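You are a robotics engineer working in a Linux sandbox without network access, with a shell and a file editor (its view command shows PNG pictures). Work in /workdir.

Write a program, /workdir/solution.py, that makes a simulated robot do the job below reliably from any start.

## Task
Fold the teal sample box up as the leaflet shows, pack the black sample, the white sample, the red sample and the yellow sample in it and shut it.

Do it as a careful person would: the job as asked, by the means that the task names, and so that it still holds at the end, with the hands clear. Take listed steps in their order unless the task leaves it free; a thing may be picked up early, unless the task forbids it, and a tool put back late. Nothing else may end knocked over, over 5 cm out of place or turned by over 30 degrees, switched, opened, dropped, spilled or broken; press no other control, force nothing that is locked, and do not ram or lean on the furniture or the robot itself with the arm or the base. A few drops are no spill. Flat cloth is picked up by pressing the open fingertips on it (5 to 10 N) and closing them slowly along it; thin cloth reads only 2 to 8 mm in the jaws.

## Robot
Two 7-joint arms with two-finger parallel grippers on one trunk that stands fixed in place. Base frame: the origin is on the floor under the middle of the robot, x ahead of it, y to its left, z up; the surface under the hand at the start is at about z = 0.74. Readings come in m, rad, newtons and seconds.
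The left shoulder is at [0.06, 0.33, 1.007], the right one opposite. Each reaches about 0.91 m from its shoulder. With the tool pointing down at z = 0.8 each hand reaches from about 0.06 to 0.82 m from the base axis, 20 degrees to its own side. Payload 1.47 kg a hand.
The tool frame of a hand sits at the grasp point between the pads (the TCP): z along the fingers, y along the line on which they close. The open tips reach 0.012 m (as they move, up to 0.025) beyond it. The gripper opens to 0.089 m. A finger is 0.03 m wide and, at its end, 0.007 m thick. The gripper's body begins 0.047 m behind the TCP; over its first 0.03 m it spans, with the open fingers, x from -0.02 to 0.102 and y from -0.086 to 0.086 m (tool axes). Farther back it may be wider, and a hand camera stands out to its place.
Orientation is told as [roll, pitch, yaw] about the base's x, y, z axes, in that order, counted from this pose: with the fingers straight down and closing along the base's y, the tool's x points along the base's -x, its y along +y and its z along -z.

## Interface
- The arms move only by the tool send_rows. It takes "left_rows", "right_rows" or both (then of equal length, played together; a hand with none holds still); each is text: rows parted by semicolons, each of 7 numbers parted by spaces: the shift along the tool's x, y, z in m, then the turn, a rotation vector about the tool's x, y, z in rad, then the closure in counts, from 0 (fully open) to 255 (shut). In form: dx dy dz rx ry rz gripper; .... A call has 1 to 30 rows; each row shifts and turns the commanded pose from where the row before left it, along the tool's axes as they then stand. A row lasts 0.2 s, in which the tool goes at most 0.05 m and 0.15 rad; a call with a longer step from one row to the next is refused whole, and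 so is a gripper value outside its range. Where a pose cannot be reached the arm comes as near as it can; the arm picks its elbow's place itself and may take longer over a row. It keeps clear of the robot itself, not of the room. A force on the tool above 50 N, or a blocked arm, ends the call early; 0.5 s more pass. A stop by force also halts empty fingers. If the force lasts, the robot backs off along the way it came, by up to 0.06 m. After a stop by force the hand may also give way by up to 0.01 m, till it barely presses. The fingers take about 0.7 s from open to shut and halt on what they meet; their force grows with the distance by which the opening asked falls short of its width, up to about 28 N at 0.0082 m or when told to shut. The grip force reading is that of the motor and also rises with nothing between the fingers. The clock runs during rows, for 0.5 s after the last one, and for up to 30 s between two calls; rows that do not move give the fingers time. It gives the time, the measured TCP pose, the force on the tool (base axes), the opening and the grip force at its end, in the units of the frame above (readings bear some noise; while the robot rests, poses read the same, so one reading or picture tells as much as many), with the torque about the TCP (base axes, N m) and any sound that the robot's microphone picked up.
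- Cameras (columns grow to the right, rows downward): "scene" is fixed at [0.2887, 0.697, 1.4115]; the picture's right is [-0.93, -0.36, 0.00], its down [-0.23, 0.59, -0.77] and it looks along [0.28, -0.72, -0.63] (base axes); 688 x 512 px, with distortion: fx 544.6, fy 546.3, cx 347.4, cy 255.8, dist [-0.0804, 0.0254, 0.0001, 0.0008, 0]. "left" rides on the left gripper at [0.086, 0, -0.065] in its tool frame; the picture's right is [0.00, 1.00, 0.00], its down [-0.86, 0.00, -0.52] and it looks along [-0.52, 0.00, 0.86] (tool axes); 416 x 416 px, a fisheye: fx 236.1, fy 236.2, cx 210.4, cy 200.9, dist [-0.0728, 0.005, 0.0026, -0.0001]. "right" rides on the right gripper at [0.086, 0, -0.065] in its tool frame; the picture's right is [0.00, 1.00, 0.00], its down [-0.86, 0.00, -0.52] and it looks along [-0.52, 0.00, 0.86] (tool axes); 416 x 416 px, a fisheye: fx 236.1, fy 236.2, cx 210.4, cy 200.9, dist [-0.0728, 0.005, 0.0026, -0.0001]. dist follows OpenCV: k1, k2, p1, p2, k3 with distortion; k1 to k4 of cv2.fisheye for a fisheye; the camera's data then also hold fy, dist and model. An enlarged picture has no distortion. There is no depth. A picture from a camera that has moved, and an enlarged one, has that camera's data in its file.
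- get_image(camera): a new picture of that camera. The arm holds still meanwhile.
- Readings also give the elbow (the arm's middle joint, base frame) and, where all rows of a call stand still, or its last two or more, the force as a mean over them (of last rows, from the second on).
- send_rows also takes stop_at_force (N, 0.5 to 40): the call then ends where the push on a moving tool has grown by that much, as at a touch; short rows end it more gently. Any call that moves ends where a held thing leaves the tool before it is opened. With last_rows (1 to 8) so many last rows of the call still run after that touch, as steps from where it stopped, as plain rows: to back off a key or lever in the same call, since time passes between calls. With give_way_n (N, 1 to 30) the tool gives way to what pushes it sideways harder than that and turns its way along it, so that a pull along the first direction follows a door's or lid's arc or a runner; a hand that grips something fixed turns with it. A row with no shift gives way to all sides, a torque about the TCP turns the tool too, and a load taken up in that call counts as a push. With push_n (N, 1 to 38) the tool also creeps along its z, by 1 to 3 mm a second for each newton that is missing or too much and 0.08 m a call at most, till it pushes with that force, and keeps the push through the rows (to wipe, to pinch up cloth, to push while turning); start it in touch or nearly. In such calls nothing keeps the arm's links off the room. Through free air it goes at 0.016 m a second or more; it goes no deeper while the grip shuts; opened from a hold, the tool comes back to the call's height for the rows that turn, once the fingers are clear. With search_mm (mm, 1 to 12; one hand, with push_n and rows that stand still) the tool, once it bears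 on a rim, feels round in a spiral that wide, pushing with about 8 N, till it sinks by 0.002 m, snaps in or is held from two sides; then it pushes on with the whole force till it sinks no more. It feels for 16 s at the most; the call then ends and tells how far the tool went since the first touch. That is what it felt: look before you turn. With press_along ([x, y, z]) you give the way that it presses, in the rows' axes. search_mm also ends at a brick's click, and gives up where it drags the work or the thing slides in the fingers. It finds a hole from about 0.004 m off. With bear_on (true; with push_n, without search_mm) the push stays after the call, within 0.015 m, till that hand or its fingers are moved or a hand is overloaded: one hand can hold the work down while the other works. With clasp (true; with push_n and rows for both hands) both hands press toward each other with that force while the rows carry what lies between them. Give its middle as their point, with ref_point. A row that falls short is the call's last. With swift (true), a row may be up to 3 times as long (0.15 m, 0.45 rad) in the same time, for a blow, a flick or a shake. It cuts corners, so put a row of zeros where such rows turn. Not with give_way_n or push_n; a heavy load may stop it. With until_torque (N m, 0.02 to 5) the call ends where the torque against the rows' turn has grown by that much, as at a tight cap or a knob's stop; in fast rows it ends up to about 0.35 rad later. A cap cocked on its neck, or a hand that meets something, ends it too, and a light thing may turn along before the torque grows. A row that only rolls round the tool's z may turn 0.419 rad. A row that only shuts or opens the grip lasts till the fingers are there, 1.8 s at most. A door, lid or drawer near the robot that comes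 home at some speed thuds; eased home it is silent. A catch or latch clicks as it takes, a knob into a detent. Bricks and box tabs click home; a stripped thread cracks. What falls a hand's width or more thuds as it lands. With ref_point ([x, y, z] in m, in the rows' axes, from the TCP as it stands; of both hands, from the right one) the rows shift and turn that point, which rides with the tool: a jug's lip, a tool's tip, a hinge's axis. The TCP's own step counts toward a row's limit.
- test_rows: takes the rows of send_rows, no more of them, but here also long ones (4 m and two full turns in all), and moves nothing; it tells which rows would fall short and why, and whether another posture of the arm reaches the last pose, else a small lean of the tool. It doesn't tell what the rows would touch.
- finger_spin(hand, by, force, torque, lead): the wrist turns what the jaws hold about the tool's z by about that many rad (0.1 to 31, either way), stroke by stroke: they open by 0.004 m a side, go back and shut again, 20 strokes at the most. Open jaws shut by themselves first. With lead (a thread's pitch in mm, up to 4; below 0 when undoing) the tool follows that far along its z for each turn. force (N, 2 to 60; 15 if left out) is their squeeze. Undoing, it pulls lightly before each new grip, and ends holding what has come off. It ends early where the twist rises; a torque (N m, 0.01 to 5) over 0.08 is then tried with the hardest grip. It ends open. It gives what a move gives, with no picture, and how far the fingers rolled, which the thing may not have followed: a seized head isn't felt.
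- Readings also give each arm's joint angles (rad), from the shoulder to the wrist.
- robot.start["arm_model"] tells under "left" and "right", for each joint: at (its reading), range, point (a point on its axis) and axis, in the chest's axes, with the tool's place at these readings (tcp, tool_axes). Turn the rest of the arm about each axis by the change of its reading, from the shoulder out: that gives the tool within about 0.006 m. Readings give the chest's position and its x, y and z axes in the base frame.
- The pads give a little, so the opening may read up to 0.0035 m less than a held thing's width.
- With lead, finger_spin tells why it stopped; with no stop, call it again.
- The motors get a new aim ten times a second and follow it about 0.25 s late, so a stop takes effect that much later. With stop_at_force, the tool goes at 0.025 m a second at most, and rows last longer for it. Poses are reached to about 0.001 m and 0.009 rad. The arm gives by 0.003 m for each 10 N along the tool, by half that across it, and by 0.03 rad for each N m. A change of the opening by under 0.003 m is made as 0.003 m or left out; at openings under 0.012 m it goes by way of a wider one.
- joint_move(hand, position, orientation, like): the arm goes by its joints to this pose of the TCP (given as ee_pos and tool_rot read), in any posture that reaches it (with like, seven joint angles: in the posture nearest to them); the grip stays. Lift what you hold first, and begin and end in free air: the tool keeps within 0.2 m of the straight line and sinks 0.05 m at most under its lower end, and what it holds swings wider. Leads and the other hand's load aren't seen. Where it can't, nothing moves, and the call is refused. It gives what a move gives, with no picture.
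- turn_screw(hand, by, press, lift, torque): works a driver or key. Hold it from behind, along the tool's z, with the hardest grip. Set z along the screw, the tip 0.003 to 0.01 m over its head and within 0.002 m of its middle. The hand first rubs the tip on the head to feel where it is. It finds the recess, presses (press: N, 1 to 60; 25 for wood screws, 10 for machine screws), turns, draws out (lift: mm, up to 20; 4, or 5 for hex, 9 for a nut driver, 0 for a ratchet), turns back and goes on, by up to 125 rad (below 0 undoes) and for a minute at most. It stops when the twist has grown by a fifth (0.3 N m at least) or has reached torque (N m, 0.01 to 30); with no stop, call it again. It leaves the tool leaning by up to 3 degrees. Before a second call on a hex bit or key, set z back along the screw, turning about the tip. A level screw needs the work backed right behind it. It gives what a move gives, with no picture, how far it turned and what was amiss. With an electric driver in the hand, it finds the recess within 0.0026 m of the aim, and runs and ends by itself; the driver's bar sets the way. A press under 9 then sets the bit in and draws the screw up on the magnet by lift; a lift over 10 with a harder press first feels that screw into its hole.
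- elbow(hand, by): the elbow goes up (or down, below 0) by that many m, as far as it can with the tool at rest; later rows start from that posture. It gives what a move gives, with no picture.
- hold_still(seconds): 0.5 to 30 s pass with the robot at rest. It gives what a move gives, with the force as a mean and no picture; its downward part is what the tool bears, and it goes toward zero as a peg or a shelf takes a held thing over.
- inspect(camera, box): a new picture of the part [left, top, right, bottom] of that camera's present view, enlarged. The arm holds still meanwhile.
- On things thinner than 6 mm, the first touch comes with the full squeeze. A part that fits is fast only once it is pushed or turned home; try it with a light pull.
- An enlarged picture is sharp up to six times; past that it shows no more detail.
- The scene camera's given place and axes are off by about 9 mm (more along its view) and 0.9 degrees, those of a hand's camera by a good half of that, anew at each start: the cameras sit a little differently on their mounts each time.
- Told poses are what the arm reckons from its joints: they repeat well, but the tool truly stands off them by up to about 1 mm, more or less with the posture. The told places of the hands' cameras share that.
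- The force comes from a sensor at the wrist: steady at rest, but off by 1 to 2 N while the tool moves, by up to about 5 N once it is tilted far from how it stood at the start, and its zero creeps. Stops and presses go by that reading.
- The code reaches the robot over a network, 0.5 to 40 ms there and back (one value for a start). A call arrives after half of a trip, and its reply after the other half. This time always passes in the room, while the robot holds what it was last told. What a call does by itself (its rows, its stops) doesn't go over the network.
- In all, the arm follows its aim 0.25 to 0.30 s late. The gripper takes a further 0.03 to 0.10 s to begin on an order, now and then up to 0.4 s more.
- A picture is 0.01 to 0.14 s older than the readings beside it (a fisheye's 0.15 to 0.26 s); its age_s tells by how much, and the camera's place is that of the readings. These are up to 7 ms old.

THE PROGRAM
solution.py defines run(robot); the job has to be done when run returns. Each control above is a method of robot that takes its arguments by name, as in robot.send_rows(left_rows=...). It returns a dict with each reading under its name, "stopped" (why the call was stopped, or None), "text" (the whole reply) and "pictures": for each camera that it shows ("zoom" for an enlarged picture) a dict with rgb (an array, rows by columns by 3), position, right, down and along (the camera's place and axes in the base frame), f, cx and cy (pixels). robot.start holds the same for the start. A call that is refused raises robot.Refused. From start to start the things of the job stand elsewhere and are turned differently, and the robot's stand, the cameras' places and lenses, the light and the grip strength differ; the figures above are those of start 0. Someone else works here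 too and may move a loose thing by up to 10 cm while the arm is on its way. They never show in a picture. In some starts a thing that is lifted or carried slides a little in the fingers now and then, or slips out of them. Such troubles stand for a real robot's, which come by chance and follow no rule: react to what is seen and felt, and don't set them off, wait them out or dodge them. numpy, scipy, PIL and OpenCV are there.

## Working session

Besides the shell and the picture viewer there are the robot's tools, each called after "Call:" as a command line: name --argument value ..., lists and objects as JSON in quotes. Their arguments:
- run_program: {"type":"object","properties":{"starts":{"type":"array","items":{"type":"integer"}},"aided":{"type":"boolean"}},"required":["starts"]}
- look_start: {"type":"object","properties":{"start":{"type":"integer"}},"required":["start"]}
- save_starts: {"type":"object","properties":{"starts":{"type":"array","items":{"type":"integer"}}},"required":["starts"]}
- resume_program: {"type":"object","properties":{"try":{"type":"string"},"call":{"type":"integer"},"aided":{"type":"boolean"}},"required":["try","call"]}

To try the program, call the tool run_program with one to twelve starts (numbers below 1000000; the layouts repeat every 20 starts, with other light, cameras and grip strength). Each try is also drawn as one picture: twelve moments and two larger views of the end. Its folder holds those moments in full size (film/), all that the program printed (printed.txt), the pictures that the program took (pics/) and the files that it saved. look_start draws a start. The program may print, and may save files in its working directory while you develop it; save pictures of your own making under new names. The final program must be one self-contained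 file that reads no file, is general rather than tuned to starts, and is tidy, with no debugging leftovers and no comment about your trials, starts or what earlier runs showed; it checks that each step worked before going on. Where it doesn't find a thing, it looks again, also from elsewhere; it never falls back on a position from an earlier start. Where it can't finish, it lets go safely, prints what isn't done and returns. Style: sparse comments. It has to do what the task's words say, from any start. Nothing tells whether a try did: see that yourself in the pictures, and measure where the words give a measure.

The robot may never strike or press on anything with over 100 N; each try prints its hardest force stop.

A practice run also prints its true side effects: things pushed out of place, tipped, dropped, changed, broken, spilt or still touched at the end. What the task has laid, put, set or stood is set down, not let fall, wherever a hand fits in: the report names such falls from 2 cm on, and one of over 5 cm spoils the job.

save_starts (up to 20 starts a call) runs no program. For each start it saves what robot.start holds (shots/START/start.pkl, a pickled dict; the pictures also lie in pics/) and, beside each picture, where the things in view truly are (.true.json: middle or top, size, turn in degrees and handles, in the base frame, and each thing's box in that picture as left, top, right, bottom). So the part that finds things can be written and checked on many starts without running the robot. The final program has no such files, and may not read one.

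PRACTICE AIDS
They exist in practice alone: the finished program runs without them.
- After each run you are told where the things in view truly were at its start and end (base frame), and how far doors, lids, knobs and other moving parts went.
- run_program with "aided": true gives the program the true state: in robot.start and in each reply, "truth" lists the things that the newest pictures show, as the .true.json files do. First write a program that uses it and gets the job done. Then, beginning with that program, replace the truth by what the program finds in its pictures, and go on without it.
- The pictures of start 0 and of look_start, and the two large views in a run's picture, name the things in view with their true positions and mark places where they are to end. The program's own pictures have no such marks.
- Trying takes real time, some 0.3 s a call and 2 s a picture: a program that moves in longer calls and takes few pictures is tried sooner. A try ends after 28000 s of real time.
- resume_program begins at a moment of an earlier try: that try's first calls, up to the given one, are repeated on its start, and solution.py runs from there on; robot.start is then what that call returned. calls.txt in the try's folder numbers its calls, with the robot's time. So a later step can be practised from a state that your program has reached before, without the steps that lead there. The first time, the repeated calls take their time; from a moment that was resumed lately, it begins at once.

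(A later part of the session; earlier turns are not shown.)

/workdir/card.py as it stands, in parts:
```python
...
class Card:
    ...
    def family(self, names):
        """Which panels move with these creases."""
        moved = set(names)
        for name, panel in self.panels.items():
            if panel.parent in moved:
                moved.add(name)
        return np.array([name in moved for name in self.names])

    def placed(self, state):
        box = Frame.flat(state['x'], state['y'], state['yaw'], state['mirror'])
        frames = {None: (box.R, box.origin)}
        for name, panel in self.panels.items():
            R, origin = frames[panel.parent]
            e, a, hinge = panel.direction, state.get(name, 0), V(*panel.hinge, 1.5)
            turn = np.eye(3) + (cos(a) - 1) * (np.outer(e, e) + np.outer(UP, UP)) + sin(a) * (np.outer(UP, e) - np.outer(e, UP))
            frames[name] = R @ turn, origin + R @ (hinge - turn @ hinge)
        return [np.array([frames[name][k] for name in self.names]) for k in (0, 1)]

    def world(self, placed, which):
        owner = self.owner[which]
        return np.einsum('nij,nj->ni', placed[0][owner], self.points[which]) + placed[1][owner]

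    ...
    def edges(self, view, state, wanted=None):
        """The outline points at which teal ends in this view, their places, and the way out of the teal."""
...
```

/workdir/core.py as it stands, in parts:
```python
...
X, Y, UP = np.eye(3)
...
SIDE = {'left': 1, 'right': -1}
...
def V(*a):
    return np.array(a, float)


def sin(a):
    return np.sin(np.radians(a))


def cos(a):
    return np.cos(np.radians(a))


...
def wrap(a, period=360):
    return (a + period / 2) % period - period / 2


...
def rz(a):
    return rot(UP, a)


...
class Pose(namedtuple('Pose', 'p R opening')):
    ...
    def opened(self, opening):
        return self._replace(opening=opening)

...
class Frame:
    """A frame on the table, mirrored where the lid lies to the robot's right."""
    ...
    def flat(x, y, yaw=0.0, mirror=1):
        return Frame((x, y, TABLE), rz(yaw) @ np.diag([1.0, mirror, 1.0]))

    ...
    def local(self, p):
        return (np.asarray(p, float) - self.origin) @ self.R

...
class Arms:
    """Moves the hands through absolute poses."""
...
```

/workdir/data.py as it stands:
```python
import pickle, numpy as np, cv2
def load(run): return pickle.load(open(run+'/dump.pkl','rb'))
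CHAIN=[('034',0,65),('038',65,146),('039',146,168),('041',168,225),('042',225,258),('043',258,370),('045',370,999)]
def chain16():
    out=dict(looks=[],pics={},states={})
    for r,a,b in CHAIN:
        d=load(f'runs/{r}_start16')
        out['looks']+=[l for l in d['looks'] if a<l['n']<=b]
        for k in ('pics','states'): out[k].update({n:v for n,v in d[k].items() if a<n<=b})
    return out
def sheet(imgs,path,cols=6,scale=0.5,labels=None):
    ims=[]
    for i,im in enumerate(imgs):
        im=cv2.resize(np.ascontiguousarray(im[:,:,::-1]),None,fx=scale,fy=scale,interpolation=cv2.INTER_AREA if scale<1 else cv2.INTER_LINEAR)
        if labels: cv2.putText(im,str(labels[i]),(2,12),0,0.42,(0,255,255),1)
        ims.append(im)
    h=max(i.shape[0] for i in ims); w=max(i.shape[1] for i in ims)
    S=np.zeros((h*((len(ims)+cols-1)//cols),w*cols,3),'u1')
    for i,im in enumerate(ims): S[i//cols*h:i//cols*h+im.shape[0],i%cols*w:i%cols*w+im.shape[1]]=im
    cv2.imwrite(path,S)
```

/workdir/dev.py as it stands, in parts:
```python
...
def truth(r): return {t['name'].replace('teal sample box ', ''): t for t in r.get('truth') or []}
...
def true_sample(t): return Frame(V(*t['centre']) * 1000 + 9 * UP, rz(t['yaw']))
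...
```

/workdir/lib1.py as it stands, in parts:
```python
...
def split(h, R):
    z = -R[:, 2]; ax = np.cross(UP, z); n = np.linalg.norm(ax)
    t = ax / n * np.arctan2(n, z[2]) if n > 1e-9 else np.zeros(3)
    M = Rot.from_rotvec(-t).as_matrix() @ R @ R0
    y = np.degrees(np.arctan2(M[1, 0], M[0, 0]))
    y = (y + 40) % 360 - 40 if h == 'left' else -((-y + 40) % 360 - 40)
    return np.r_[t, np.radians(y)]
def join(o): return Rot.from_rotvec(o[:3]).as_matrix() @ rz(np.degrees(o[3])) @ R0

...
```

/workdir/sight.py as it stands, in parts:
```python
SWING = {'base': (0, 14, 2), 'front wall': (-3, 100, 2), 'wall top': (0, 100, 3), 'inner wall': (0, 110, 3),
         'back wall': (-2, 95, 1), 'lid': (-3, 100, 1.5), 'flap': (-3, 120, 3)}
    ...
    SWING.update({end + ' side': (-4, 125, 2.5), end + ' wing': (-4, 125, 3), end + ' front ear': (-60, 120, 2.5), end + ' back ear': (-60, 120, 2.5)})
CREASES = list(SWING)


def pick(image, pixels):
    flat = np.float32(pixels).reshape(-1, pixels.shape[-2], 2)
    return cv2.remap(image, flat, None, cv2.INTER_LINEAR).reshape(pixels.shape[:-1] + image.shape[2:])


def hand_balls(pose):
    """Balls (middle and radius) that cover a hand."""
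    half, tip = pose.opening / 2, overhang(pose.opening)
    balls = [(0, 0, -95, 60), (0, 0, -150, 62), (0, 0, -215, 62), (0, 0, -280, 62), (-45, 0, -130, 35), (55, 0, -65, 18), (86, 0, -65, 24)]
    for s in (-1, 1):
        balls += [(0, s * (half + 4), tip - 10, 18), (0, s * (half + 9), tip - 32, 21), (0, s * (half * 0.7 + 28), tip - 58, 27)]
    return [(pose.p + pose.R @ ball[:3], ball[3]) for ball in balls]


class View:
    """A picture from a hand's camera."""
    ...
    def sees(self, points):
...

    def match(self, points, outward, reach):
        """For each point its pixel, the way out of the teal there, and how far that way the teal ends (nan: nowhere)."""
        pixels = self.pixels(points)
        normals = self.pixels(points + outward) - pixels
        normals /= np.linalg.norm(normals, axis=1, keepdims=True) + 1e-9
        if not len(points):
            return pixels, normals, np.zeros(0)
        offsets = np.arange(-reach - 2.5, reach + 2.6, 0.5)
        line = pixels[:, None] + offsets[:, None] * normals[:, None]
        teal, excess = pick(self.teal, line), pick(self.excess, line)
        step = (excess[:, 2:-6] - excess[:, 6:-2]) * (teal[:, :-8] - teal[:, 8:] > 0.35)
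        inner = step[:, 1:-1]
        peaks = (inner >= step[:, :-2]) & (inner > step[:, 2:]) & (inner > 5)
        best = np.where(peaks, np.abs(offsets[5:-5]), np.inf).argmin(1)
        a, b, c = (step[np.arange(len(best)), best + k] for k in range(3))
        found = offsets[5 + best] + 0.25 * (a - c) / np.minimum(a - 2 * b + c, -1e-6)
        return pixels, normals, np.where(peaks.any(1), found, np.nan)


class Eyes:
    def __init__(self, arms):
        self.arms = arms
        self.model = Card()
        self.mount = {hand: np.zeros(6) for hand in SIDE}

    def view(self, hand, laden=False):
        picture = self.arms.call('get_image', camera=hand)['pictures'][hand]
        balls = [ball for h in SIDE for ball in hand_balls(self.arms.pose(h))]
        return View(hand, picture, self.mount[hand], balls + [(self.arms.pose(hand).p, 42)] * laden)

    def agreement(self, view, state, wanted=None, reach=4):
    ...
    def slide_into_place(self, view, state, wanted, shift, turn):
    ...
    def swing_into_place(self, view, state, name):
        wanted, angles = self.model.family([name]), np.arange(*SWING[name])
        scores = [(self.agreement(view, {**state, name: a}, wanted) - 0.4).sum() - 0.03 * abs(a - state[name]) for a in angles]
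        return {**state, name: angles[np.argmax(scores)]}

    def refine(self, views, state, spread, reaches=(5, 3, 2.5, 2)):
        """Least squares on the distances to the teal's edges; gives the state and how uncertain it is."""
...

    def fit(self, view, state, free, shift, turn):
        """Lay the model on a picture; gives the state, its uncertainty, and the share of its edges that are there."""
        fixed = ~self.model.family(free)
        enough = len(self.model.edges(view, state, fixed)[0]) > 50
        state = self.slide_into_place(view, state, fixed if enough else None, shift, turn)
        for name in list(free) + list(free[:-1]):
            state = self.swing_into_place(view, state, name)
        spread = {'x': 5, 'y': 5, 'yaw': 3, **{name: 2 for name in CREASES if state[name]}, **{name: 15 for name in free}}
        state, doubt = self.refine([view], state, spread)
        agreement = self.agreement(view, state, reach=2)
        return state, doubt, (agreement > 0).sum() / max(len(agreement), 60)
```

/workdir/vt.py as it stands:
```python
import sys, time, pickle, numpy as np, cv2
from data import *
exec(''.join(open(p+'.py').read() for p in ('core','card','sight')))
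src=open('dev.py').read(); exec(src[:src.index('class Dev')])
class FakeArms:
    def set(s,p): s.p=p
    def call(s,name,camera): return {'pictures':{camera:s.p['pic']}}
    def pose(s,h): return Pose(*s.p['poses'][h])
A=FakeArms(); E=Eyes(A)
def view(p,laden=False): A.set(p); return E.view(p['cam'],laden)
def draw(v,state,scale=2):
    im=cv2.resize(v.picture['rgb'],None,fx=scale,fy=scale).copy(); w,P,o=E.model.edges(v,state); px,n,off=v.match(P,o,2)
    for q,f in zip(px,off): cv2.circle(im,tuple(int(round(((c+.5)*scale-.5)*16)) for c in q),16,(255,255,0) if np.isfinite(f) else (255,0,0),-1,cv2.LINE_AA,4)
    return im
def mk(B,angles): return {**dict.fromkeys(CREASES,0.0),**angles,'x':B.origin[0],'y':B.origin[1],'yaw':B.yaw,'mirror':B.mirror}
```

```bash
cd /workdir && python3 - <<'EOF'
from vt import *
d=chain16(); P=d['pics']
ns=sorted(P)[:3]; print([(n,P[n]['cam']) for n in ns])
sheet([P[n]['pic']['rgb'] for n in ns],'v/a.png',3,1)
import json,glob
for s in range(20):
    st=pickle.load(open(f'shots/{s}/start.pkl','rb'))
    T={}
    for f in glob.glob(f'shots/{s}/**/*.true.json',recursive=True):
        j=json.load(open(f)); j=j if isinstance(j,list) else j.get('things',j)
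        for t in j: T[t['name']]=t
    b=T['teal sample box']
    print(s,'box',np.round(V(*b['centre'][:2])*1000).astype(int),round(b['yaw']),' '.join('%s%s%d'%(k[0],np.round(V(*T[k+' sample']['centre'][:2])*1000).astype(int),T[k+' sample']['yaw']) for k in ('black','white','red','yellow') if k+' sample' in T), np.round(st['pictures']['scene']['position'],2))
print(list(T))
EOF
```

```text
[(4, 'left'), (5, 'right'), (6, 'scene')]
0 box [ 625 -105] 11 b[610 351]-93 w[705 346]-93 r[ 564 -443]68 y[ 475 -408]68 [0.29 0.7  1.41]
1 box [ 588 -136] 7 b[697 398]151 w[651 314]151 r[ 760 -378]123 y[ 679 -429]123 [ 0.18 -0.64  1.7 ]
2 box [505 -62] -9 b[507 409]-118 w[592 364]-118 r[ 615 -298]-103 y[ 709 -319]-103 [ 0.45 -0.66  1.51]
3 box [577  66] 4 b[708 544]120 w[625 496]120 r[ 632 -313]-101 y[ 726 -332]-101 [-0.04 -0.47  1.96]
4 box [553 -38] -18 b[700 467]159 w[665 378]159 r[ 576 -429]-45 y[ 644 -361]-45 [ 0.16 -0.69  1.44]
5 box [648   6] -2 b[654 483]139 w[592 411]139 r[ 512 -341]-120 y[ 596 -388]-120 [0.41 0.7  1.57]
6 box [518 -21] -137 b[706 353]46 w[637 419]46 r[ 546 -397]-140 y[ 608 -470]-140 [ 0.17 -0.64  1.55]
7 box [ 582 -102] -1 b[731 239]-7 w[742 334]-7 r[ 716 -438]122 y[ 634 -489]122 [0.45 0.61 1.5 ]
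8 box [ 586 -149] -13 b[527 264]-57 w[608 316]-57 r[ 787 -430]132 y[ 715 -495]132 [ 0.42 -0.84  1.63]
9 box [616  76] 138 b[570 374]-38 w[629 450]-38 r[ 507 -409]-58 y[ 589 -358]-58 [0.46 0.99 1.83]
10 box [ 507 -115] 33 b[544 305]-82 w[639 319]-82 r[ 646 -419]-81 y[ 741 -405]-81 [0.29 0.64 1.49]
11 box [444  36] 13 b[571 506]-112 w[660 470]-112 r[ 510 -336]119 y[ 426 -383]119 [0.03 0.27 2.13]
12 box [430 -89] 3 b[583 238]-8 w[596 333]-8 r[ 492 -441]83 y[ 397 -429]83 [ 0.4  -0.8   1.51]
13 box [578 -10] 21 b[694 426]103 w[601 405]103 r[ 597 -332]-118 y[ 682 -377]-118 [ 0.24 -0.14  1.77]
14 box [555  15] -1 b[654 528]151 w[607 444]151 r[ 570 -375]-17 y[ 599 -284]-17 [0.22 0.83 1.44]
15 box [499 -54] 29 b[688 377]124 w[609 323]124 r[ 499 -526]19 y[ 467 -436]19 [0.45 0.68 1.52]
16 box [457  32] 14 b[399 427]-94 w[495 421]-94 r[ 667 -288]105 y[ 574 -314]105 [0.05 1.24 2.  ]
17 box [540 -52] 9 b[655 442]114 w[568 402]114 r[ 521 -339]-108 y[ 612 -368]-108 [-0.12  1.08  1.29]
18 box [634 -68] 12 b[789 488]129 w[714 428]129 r[ 694 -392]-63 y[ 780 -348]-63 [0.21 0.67 1.69]
19 box [620 -28] 10 b[687 481]171 w[672 387]171 r[ 548 -361]-115 y[ 635 -402]-115 [0.35 0.78 1.45]
['teal sample box', 'black sample', 'teal sample box inside', 'white sample', 'red sample', 'yellow sample', 'teal sample box left front ear', 'parts board', 'teal sample box inner wall', 'teal sample box wall top', 'teal sample box front wall', 'teal sample box left side', 'teal sample box left lid wing', 'teal sample box lid flap', 'teal sample box lid', 'teal sample box left back ear']
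```

View /workdir/v/a.png

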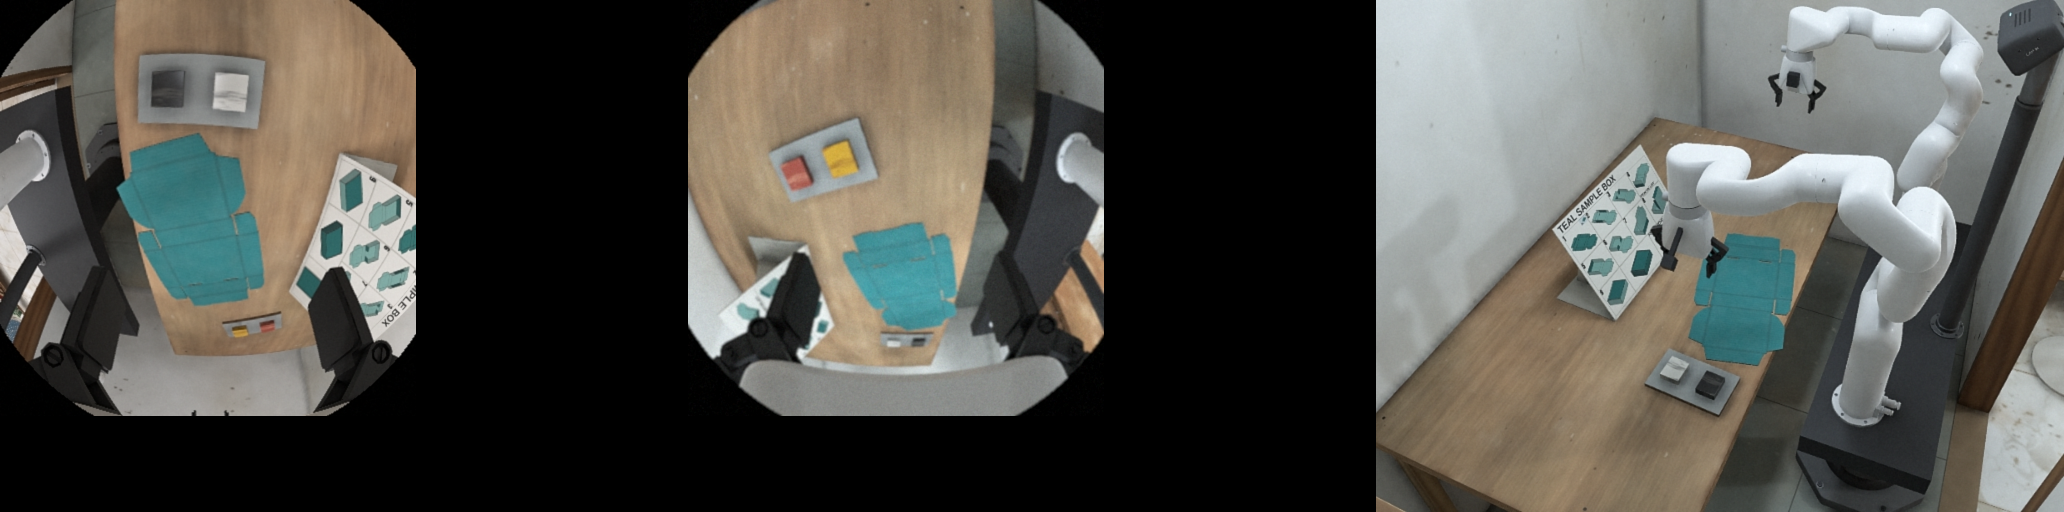

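```bash
cd /workdir; python3 - <<'EOF'
from vt import *
import json,glob
S=set()
for s in range(20):
    T={}
    for f in glob.glob(f'shots/{s}/**/*.true.json',recursive=True):
        j=json.load(open(f)); j=j if isinstance(j,list) else j.get('things',j)
        for t in j: T[t['name']]=t
    for k in ('teal sample box','black sample','white sample','red sample','yellow sample','parts board'):
        if k in T: S.add((k,round(T[k]['centre'][2],4),tuple(T[k]['size'])))
print(sorted(S))
print(T['red sample'])
EOF
cat runs/045_start16/printed.txt | tail -45; ls runs/045_start16
```

```text
[('black sample', 0.761, (0.06, 0.05, 0.018)), ('parts board', 0.746, (0.12, 0.2, 0.012)), ('red sample', 0.761, (0.06, 0.05, 0.018)), ('teal sample box', 0.741, (0.173, 0.153, 0.003)), ('white sample', 0.761, (0.06, 0.05, 0.018)), ('yellow sample', 0.761, (0.06, 0.05, 0.018))]
{'name': 'red sample', 'centre': [0.548, -0.361, 0.761], 'size': [0.06, 0.05, 0.018], 'yaw': -115.0, 'tilt': 0, 'foot_top_z': [0.752, 0.77], 'box': [-1, 185, 16, 210]}
[9] raising the lid @370
  381 in91 y-127 2.9 e(0.0 0.0 0.0) BW:7(+0) | NS=89 NBE=86 NW=94 FS=90 FBE=85 FW=89 WT=89 IW=90 BW=7 L=2 F=49
  390 in58 y-125 0.7 e(0.0 0.0 0.0)  | FW=95
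  406 in40 y-124 -0.7 e(0.0 0.0 0.0)  | BW=8
  413 in31 y-124 -1.1 e(0.0 0.0 0.0)  | L=4
  *423 FBE=90 BW=90 L=20 F[-1  1  0] w0.0
  426 in31 y-124 -1.1 e(0.0 0.0 0.0) BW:45(+0) | FFE=90 FBE=86 BW=45
  435 in59 y-101 -2.2 e(0.0 0.0 0.0)  | BW=42
  454 in95 y-77 -1.8 e(0.0 0.0 0.0)  | BW=40
  463 in120 y-60 -1.8 e(0.0 0.0 0.0)  | 
  467 in120 y-60 -1.8 e(0.0 0.0 0.0) BW:40(+0) | 
[10] packing the black sample @468
  *475 L=7 F[0 0 0] w60.0
  479 in121 y-60 -1.8 e(0.0 0.0 0.0)  | 
  *482  F[0 0 0] w60.0
  486 in121 y-60 -1.8 e(0.0 0.0 0.0)  | 
[11] packing the white sample @487
  *494  F[-1  0  0] w60.0
  498 in121 y-60 -1.8 e(0.0 0.0 0.0)  | 
  *501  F[-1  0  0] w60.0
  505 in121 y-60 -1.8 e(0.0 0.0 0.0)  | 
[12] packing the red sample @506
  *513  F[0 0 1] w60.0
  517 in121 y-60 -1.8 e(0.0 0.0 0.0)  | 
  *520  F[1 0 0] w60.0
  524 in121 y-60 -1.8 e(0.0 0.0 0.0)  | 
[13] packing the yellow sample @525
  *532  F[ 0 -1  1] w60.0
  536 in121 y-60 -1.8 e(0.0 0.0 0.0)  | 
  *539  F[ 0 -1  1] w60.0
  543 in121 y-60 -1.8 e(0.0 0.0 0.0)  | 
[14] shutting the lid @544
  546 in121 y-60 -1.8 e(0.0 0.0 0.0) BW:40(+0) | 
  *551 NBE=90 BW=90 L=50 F[-1  2  1] w0.0
  *555 FBE=90 L=54 F=67 F[ 0 -2  2] w0.0
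  *556 BW=88 L=73 F=108 F[-1 -4  2] w0.0
  *557 L=80 F=104 F[ 0 -4  1] w0.0
  *562 BW=90 L=89 F=91 F[0 0 1] w0.0
  567 in121 y-60 -1.8 e(0.0 0.0 0.0) L:92(+0) | BW=87 L=92 F=87
DONE 568
calls.txt
dump.pkl
film
film.png
pics
printed.txt
solution.py
```

```bash
cd /workdir && python3 - <<'EOF'
s=open('sight.py').read()
s=s.replace('''CREASES = list(SWING)

''','''CREASES = list(SWING)
SAMPLE = V(30, 25, 18)
TINTS = {'black': (0, -1, 0), 'white': (0, 0, 1), 'red': (1, -1, 0), 'yellow': (0, 1, -1)}

''')
s=s.replace('''def hand_balls(pose):''','''def grid(frame, xs, ys):
    return frame.world(np.stack(np.meshgrid(xs, ys, [0.0], indexing='ij'), -1)[:, :, 0])


def stencil(polygons, yaw, step, size):
    """The polygons, turned by yaw, as a filter for a grid of this step."""
    image = np.zeros((2 * size + 1,) * 2, 'f4')
    for polygon in polygons:
        cv2.fillPoly(image, [np.int32((np.array(polygon) @ rz(yaw)[:2, :2].T / step + size)[:, ::-1] * 16)], 1, shift=4)
    return image


def oblong(x0, x1, y0, y1):
    return [(x0, y0), (x1, y0), (x1, y1), (x0, y1)]


def colour_name(rgb):
    r, g, b = rgb
    if np.ptp(rgb) < 0.3 * max(rgb) + 6:
        return 'black' if max(rgb) < 105 else 'white'
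    if r > 1.5 * g and g < 1.6 * b + 10:
        return 'red'
    return 'yellow' if g > 1.7 * b and r > g else None


def hand_balls(pose):''')
s=s.replace('''    def match(self, points, outward, reach):''','''    def tint(self, name):
        """An image that is brighter on this sample than on its surroundings."""
        return np.log(self.rgb + 12) @ np.float32(TINTS[name])

    def match(self, points, outward, reach):''')
s+='''
    def find_blank(self, views):
        points = grid(Frame.flat(0, 0), np.arange(100, 1100, 6), np.arange(-750, 750, 6))
        votes = [np.where(view.sees(points), 2 * pick(view.teal, view.pixels(points)) - 1, 0) for view in views]
        votes, outlines, found = np.float32(np.clip(sum(votes), -1, 1)), [p.outline for p in self.model.panels.values()], []
        for yaw in range(0, 360, 4):
            inside = stencil(outlines, yaw, 6, 62)
            score = cv2.filter2D(votes, -1, 2 * inside - cv2.dilate(inside, np.ones((9, 9))), borderType=cv2.BORDER_CONSTANT)
            x, y, _ = points.reshape(-1, 3)[score.argmax()]
            found.append((score.max() / inside.sum(), dict(x=x, y=y, yaw=wrap(yaw, 180), mirror=1 if cos(wrap(yaw, 180) - yaw) > 0 else -1)))
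        score, state = max(found, key=lambda f: f[0])
        return frame_of(state) if score > 0.8 else None

    def find_edge(self, views, xs, yaws):
        """The table's front edge: the straight step of colour that all views show in the same place."""
        best = (0, None)
        for yaw in yaws:
            steps = []
            for view in views:
                frame = Frame.flat(0, 0, yaw)
                points = grid(frame, xs, frame.local(view.p)[1] + np.arange(-300, 301, 8))
                pixels = view.pixels(points)
                colour, clear = pick(np.log(view.rgb + 12), pixels), view.sees(points) & (pick(view.teal, pixels) < 0.3)
                colour = np.dstack([colour.mean(2), 3 * (colour[..., 0] - colour[..., 2])])
                both = clear[4:] & clear[:-4]
                change = ((colour[4:] - colour[:-4]) * both[..., None]).sum(1) / (both.sum(1, keepdims=True) + 10)
                steps.append(np.linalg.norm(change, axis=1))
            score = np.sqrt(steps).mean(0) ** 2
            k = score.argmax()
            if score[k] > best[0]:
                near = slice(max(k - 3, 0), k + 4)
                best = score[k], Frame.flat(np.average(xs[2:-2][near], weights=score[near]) / cos(yaw), 0, yaw)
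        return best[1] if best[0] > 0.08 else None

    def spot_sample(self, view, name, frame, xs, ys):
        """The best fitting patch of a sample's size and colour on a grid, and its contrast."""
        points, step = grid(frame, xs, ys), xs[1] - xs[0]
        pixels, seen = view.pixels(points), view.sees(points)
        tint, (a, b, _) = pick(view.tint(name), pixels), SAMPLE
        parts = (oblong(5 - a, a - 5, 5 - b, b - 5), oblong(a + 5, a + 17, -b, b), oblong(-a - 17, -a - 5, -b, b),
                 oblong(-a, a, b + 5, b + 17), oblong(-a, a, -b - 17, -b - 5))
        scores, yaws = [], np.arange(0, 180, 10)
        for yaw in yaws:
            masks = [stencil([part], yaw, step, int(60 / step)) for part in parts]
            means = [cv2.filter2D(tint, -1, mask / mask.sum(), borderType=cv2.BORDER_REPLICATE) for mask in masks]
            scores.append(means[0] - 0.5 * np.max(means[1:], 0) - 0.5 * np.mean(means[1:], 0))
        score, turn = np.max(scores, 0) * cv2.erode(np.uint8(seen), np.ones((int(40 / step),) * 2)), np.argmax(scores, 0)
        colours = cv2.blur(pick(view.rgb, pixels), (int(30 / step),) * 2)
        for _ in range(8):
            i, j = np.unravel_index(score.argmax(), score.shape)
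            if score[i, j] > 0.12 and colour_name(colours[i, j]) == name:
                return Frame(points[i, j], frame.R @ rz(yaws[turn[i, j]])), score[i, j]
            score[np.linalg.norm(points - points[i, j], axis=2) < 35] = 0
        return None, 0
'''
s=s.replace('''def oblong(''','''def frame_of(state):
    return Frame.flat(state['x'], state['y'], state['yaw'], state['mirror'])


def state_of(box, angles):
    return {**angles, 'x': box.origin[0], 'y': box.origin[1], 'yaw': box.yaw, 'mirror': box.mirror}


def oblong(''')
open('sight.py','w').write(s)
EOF
cat > t3.py <<'EOF'
from vt import *
import json,glob
def start_views(s):
    st=pickle.load(open(f'shots/{s}/start.pkl','rb')); arms=Arms.__new__(Arms); arms.now=st
    balls=[b for h in SIDE for b in hand_balls(arms.pose(h))]
    T={}
    for f in glob.glob(f'shots/{s}/**/*.true.json',recursive=True):
        j=json.load(open(f)); j=j if isinstance(j,list) else j.get('things',j)
        for t in j: T[t['name']]=t
    return [View(h,st['pictures'][h],np.zeros(6),balls) for h in SIDE],T
if __name__=='__main__':
  for s in range(20):
    vs,T=start_views(s); t=time.time(); B=E.find_blank(vs); t1=time.time()-t; b=T['teal sample box']
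    t=time.time(); e=E.find_edge(vs,np.arange(220,600,2.5),np.arange(-8,8.1,1)); t2=time.time()-t
    out=''; t=time.time()
    for k in TINTS:
        f,c=max((E.spot_sample(v,k,Frame(V(0,0,770),np.eye(3)),np.arange(280,950,4.),np.arange(-700,700,4.)) for v in vs),key=lambda f:f[1])
        tr=true_sample(T[k+' sample']); vis=any(v.sees(tr.origin[None])[0] for v in vs)
        out+=' %s%s:%s'%(k[0],'' if vis else '?','-' if f is None else '%.0f/%.0f/%.2f'%(np.linalg.norm(f.origin-tr.origin),wrap(f.yaw-tr.yaw,180),c))
    print(s,None if B is None else (np.round(B.origin[:2]-V(*b['centre'][:2])*1000),round(wrap(B.yaw+(180 if B.mirror<0 else 0)-b['yaw']))),None if e is None else '%.0f %.0f'%(e.origin[0],e.yaw),out,'%.1f %.1f %.1f'%(t1,t2,time.time()-t))
EOF
python3 t3.py
```

```text
0 (array([ 9., -3.]), 1) 350 0  b:10/3/0.66 w:6/3/0.47 r:5/12/0.50 y:4/-8/0.83 0.3 0.2 1.9
1 (array([ 4., -8.]), 1) 394 -1  b?:746/-21/0.38 w?:683/-51/0.45 r:11/-33/0.30 y:13/-33/0.45 0.3 0.1 1.9
2 (array([3., 2.]), 1) 347 -1  b:1/-12/0.66 w:633/28/0.36 r:9/3/0.51 y:10/-87/0.65 0.3 0.2 2.0
3 (array([3., 0.]), 4) 394 0  b?:437/0/0.35 w:21/-80/0.55 r:5/11/0.51 y?:- 0.3 0.2 1.9
4 (array([  3., -10.]), -2) 399 0  b?:440/11/0.44 w:7/-9/0.45 r:5/5/0.49 y:9/-15/0.47 0.3 0.2 1.9
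5 (array([-2.,  0.]), 2) 396 1  b:27/-89/0.46 w:11/31/0.47 r:5/-10/0.55 y:4/0/0.74 0.3 0.1 1.9
6 (array([-4., -3.]), 1) 343 0  b:33/44/0.55 w:9/4/0.50 r:2/0/0.53 y:4/-90/0.70 0.3 0.1 1.9
7 (array([4., 0.]), 1) 398 0  b:13/-83/0.54 w:739/17/0.45 r:33/-42/0.29 y:9/-32/0.43 0.3 0.1 2.0
8 (array([ 0., -1.]), 1) 395 0  b:14/-83/0.78 w:14/7/0.59 r:29/38/0.27 y:17/88/0.52 0.3 0.2 2.0
9 (array([0., 8.]), 2) 396 1  b:15/88/0.70 w:304/-72/0.59 r:5/8/0.52 y:6/8/0.78 0.3 0.2 2.0
10 (array([-11.,  -5.]), -1) 338 1  b:22/-8/0.70 w:672/-68/0.49 r:12/1/0.50 y:21/-19/0.48 0.3 0.2 1.9
11 (array([-8.,  0.]), -1) 290 -1  b:12/12/0.66 w:318/-68/0.38 r:11/11/0.54 y:15/1/0.81 0.3 0.2 2.0
12 (array([ 0., -7.]), 1) 252 1  b:25/88/0.71 w:6/-2/0.46 r:13/-3/0.55 y:15/7/0.78 0.3 0.2 1.9
13 (array([-4., -8.]), -1) 395 0  b:6/87/0.69 w:231/67/0.69 r:9/-2/0.57 y:9/-2/0.70 0.3 0.2 2.0
14 (array([1., 3.]), 1) 296 0  b:13/79/0.70 w:743/-1/0.46 r:2/7/0.53 y:5/7/0.73 0.3 0.2 1.9
15 (array([-3., -6.]), -1) 348 0  b:28/66/0.59 w:21/-74/0.44 r:7/-9/0.52 y:5/-9/0.84 0.3 0.2 1.9
16 (array([-9., -2.]), -2) 290 1  b:11/4/0.64 w:684/-86/0.40 r:14/-15/0.37 y:8/-5/0.60 0.3 0.2 1.9
17 (array([-8., -2.]), -1) 298 1  b:29/-4/0.47 w:710/-24/0.42 r:3/8/0.54 y:6/8/0.71 0.3 0.2 1.9
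18 (array([6., 2.]), 0) 400 0  b?:312/41/0.45 w?:772/-9/0.39 r:15/-17/0.42 y:13/13/0.67 0.3 0.2 1.9
19 (array([-4., -2.]), -2) 345 0  b?:451/-51/0.32 w:712/89/0.39 r:9/5/0.54 y:11/85/0.68 0.3 0.2 2.0
```

```bash
cd /workdir && python3 - <<'EOF'
s=open('sight.py').read()
# mounts
s=s.replace('''        self.mount = {hand: np.zeros(6) for hand in SIDE}

    def view(self, hand, laden=False):
        picture = self.arms.call('get_image', camera=hand)['pictures'][hand]
        balls = [ball for h in SIDE for ball in hand_balls(self.arms.pose(h))]
        return View(hand, picture, self.mount[hand], balls + [(self.arms.pose(hand).p, 42)] * laden)
''','''        self.mount = {}

    def view(self, hand):
        picture = self.arms.call('get_image', camera=hand)['pictures'][hand]
        balls = [ball for h in SIDE for ball in hand_balls(self.arms.pose(h))]
        if self.arms.pose(hand).opening > self.arms.aim[hand].opening + 3:
            balls.append((self.arms.pose(hand).p, 42))
        return View(hand, picture, self.mount.get(hand, np.zeros(6)), balls)
''')
a=s.index('    def fit(self'); b=s.index('    def find_blank')
s=s[:a]+'''    def share(self, view, state):
        """How many of the model's edges are there in the picture."""
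        agreement = self.agreement(view, state, reach=2)
        return (agreement > 0).sum() / max(len(agreement), 60)

    def with_mounts(self, views, state):
        """Fit the flat blank together with the way each camera sits on its hand."""
        mounts = {(view.hand, k): size for view in views for k, size in enumerate((4, 4, 10, 0.6, 0.6, 0.6))}
        return self.refine(views, {**state, **dict.fromkeys(mounts, 0.0)}, {'x': 20, 'y': 20, 'yaw': 5, **mounts}, (18, 14, 10, 6, 4, 3, 2, 2))

    def calibrate(self, views, box, angles):
        state, _ = self.with_mounts(views, state_of(box, angles))
        if min(self.share(view, state) for view in views) < 0.7:
            return None
        self.mount = {hand: V(*(state[hand, k] for k in range(6))) for hand in SIDE}
        return frame_of(state)

    def fit(self, view, state, free, shift):
        """Lay the model on a picture, with these creases at any angle; None where it does not agree."""
        fixed = ~self.model.family(free)
        enough = len(self.model.edges(view, state, fixed)[0]) > 50
        state = self.slide_into_place(view, state, fixed if enough else None, shift, min(shift / 3, 36))
        for name in list(free) + list(free[:-1]):
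            state = self.swing_into_place(view, state, name)
        if self.mount:
            spread = {'x': 5, 'y': 5, 'yaw': 3, **{name: 2 for name in CREASES if state[name]}, **{name: 15 for name in free}}
            state, doubt = self.refine([view], state, spread)
        else:
            state, doubt = self.with_mounts([view], state)
        self.last = self.share(view, state), doubt
        return state if self.share(view, state) > 0.72 and (not self.mount or max(doubt['x'], doubt['y']) < 2.5) else None

'''+s[b:]
a=s.index('    def spot_sample')
s=s[:a]+'''    def spot_sample(self, views, name, frame, xs, ys):
        """The patch of a sample's size and colour that stands out most in all the views that see its place."""
        points, step, (a, b, _) = grid(frame, xs, ys), xs[1] - xs[0], SAMPLE
        parts = (oblong(6 - a, a - 6, 6 - b, b - 6), oblong(a + 7, a + 19, -b, b), oblong(-a - 19, -a - 7, -b, b),
                 oblong(-a, a, b + 7, b + 19), oblong(-a, a, -b - 19, -b - 7))
        scores, colours = [], []
        for view in views:
            pixels, score = view.pixels(points), -1.0
            tint = pick(view.tint(name), pixels)
            for yaw in range(0, 180, 15):
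                masks = [stencil([part], yaw, step, int(60 / step)) for part in parts]
                inside, *around = (cv2.filter2D(tint, -1, mask / mask.sum()) for mask in masks)
                uneven = cv2.filter2D(tint ** 2, -1, masks[0] / masks[0].sum()) - inside ** 2
                score = np.maximum(score, inside - np.sqrt(np.abs(uneven)) / 2 - np.max(around, 0))
            seen = cv2.erode(np.uint8(view.sees(points)), np.ones((int(50 / step),) * 2)) > 0
            scores.append(np.where(seen, cv2.dilate(score, np.ones((3, 3))), np.inf))
            colours.append(cv2.blur(pick(view.rgb, pixels), (int(30 / step),) * 2))
        score, weakest = np.nan_to_num(np.min(scores, 0), posinf=0), np.argmin(scores, 0)
        score = cv2.blur(score * np.isfinite(scores).mean(0), (3, 3))
        for _ in range(8):
            i, j = np.unravel_index(score.argmax(), score.shape)
            if score[i, j] > 0.05 and colour_name(colours[weakest[i, j]][i, j]) == name:
                self.last = score[i, j]
                return points[i, j]
            score[np.linalg.norm(points - points[i, j], axis=2) < 35] = 0
        return None

    def sample_edges(self, view, tint, poses):
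        """The contrast along each side of samples lying flat at these poses (x, y, top, yaw)."""
        axes = [np.c_[cos(poses[:, 3] + a), sin(poses[:, 3] + a), np.zeros(len(poses))][:, None] for a in (0, 90, 180, 270)]
        contrasts = []
        for k, out in enumerate(axes):
            edge = poses[:, None, :3] + SAMPLE[k % 2] * out + np.linspace(-0.8, 0.8, 7)[:, None] * SAMPLE[1 - k % 2] * axes[k - 1]
            top, foot = ((pick(tint, view.pixels(e - 1.5 * out)) - pick(tint, view.pixels(e + 1.5 * out))).mean(1)
                         for e in (edge, edge - SAMPLE[2] * UP))
            contrasts.append(np.where(((view.p - edge) * out)[:, 0].sum(1) > 0, np.maximum(top, foot), top))
        return np.array(contrasts)

    def sample(self, view, name, near, within):
        """The frame on top of a sample that lies flat within this distance of a point, or None."""
        span = np.arange(-within - 60, within + 61, 3.0)
        spot = self.spot_sample([view], name, Frame(near, np.eye(3)), span, span)
        if spot is None:
            return None
        tint, ray = view.tint(name), (view.p - spot) / (view.p - spot)[2]
        best = V(*spot, 90)
        for shifts, rises, turns in (((12, 2), (0, 1), (90, 6)), ((3, 1), (15, 3), (6, 2)), ((1, 0.5), (3, 1), (2, 0.5))):
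            x, y, z, yaw = (a.ravel() for a in np.meshgrid(*(np.arange(-r, r + d / 2, d) for r, d in (shifts, shifts, rises, turns))))
            poses = best + np.c_[np.c_[x, y, 0 * z] + z[:, None] * ray, yaw]
            contrasts = self.sample_edges(view, tint, poses)
            k = np.sqrt(np.maximum(contrasts, 0)).sum(0).argmax()
            best = poses[k]
        self.last = contrasts[:, k]
        return Frame(best[:3], rz(best[3])) if contrasts[:, k].min() > 0.06 else None
'''
open('sight.py','w').write(s)
s=open('card.py').read()
s=s.replace("        box = Frame.flat(state['x'], state['y'], state['yaw'], state['mirror'])\n","        box = frame_of(state)\n")
open('card.py','w').write(s)
s=open('vt.py').read()
s=s.replace("    def set(s,p): s.p=p\n","    def set(s,p): s.p=p; s.aim={h:Pose(*p['poses'][h]) for h in SIDE}\n")
s=s.replace("def view(p,laden=False): A.set(p); return E.view(p['cam'],laden)","def view(p,laden=False):\n    A.set(p)\n    if laden: A.aim[p['cam']]=A.aim[p['cam']].opened(54)\n    return E.view(p['cam'])")
open('vt.py','w').write(s)
EOF
cat > t4.py <<'EOF'
from vt import *
d=chain16(); P=d['pics']; E.mount=pickle.load(open('v/mount16.pkl','rb'))
for n in sorted(P):
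    p=P[n]
    if not p['stage'].startswith('packing') or p['cam']=='scene': continue
    k=p['stage'].split()[2]; T=truth(p)
    if k+' sample' not in T: continue
    tr=true_sample(T[k+' sample']); v=view(p); t=time.time()
    f=E.sample(v,k,V(tr.origin[0]+20,tr.origin[1]-30,770 if tr.origin[2]>765 else 761),60)
    print(n,k,np.round(tr.origin),'cam',np.round(v.p-tr.origin),None if f is None else (np.round(f.origin-tr.origin,1),round(wrap(f.yaw-tr.yaw,180),1)),np.round(E.last,2),'%.1fs'%(time.time()-t))
vs=[view(P[n]) for n in (40,42,44,47,49,51)]
for v in vs: e=E.find_edge([v],np.arange(260,330,1.0),np.arange(-2,2.1,0.25)); print(np.round(v.p),e and (round(e.origin[0],1),e.yaw))
e=E.find_edge(vs,np.arange(260,330,1.0),np.arange(-2,2.1,0.25)); print(e.origin,e.yaw)
EOF
python3 t4.py
```

```text
470 black [399. 427. 770.] cam [ 83.  -5. 169.] None [1.53 0.02 0.22 0.18] 0.1s
472 black [399. 427. 770.] cam [83. -5. 99.] (array([-1.6, -2.9, -2. ]), np.float64(1.0)) [0.43 0.76 0.81 0.73] 0.1s
479 black [453. -31. 891.] cam [ -1. -83.  57.] None [0.17 0.01 0.06 0.74] 0.1s
486 black [452. -31. 761.] cam [ -1. -84. 187.] None [0.17 0.01 0.06 0.74] 0.1s
489 white [495. 421. 770.] cam [ 84.  -6. 168.] (array([-0.5, -2.5,  0. ]), np.float64(1.0)) [0.44 0.33 0.32 0.5 ] 0.1s
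491 white [495. 421. 770.] cam [84. -6. 98.] None [0.25 0.01 4.76 0.01] 0.1s
498 white [380. -28. 891.] cam [ -1. -85.  56.] None [0.01 0.11 0.03 0.51] 0.1s
505 white [380. -29. 761.] cam [ -2. -84. 190.] (array([-1.5, -0.3,  3. ]), np.float64(0.0)) [0.92 1.19 1.08 0.9 ] 0.1s
508 red [ 667. -288.  770.] cam [ 86.  24. 187.] (array([-0.4, -1.3, -2. ]), np.float64(0.0)) [0.4  0.36 0.36 0.19] 0.1s
510 red [ 667. -288.  770.] cam [ 86.  24. 117.] (array([ 0. , -0.5,  0. ]), np.float64(0.5)) [0.44 0.35 0.39 0.35] 0.1s
517 red [451. -87. 891.] cam [ -3. -89.  74.] None [0.44 0.35 0.39 0.35] 0.1s
524 red [450. -87. 761.] cam [ -2. -88. 205.] None [0.44 0.35 0.39 0.35] 0.1s
527 yellow [ 574. -314.  770.] cam [ 85.  23. 187.] (array([-0.7, -1. , -4. ]), np.float64(0.0)) [0.56 0.45 0.43 0.28] 0.1s
529 yellow [ 574. -314.  770.] cam [ 85.  23. 117.] (array([-0.8, -1. , -2. ]), np.float64(0.5)) [0.56 0.4  0.45 0.41] 0.1s
536 yellow [378. -86. 892.] cam [ -3. -87.  75.] None [0.56 0.4  0.45 0.41] 0.1s
543 yellow [378. -86. 761.] cam [ -4. -87. 208.] None [0.56 0.4  0.45 0.41] 0.1s
[ 343.  155. 1000.] None
[ 412.   -4. 1060.] (np.float64(299.8), np.float64(0.25))
[ 358. -169.  969.] (np.float64(308.3), np.float64(-2.0))
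[ 356. -174.  987.] (np.float64(298.8), np.float64(0.25))
[ 418.   -2. 1076.] (np.float64(299.1), np.float64(0.0))
[ 342.  163. 1014.] None
[299.84504149   0.         740.        ] 0.0
```

```bash
cd /workdir && python3 - <<'EOF'
from vt import *
d=chain16(); P=d['pics']
ns=[470,491,479,486,524,543,40,44]
sheet([P[n]['pic']['rgb'] for n in ns],'v/a.png',4,1,ns)
EOF
```

```text
(no output)
```

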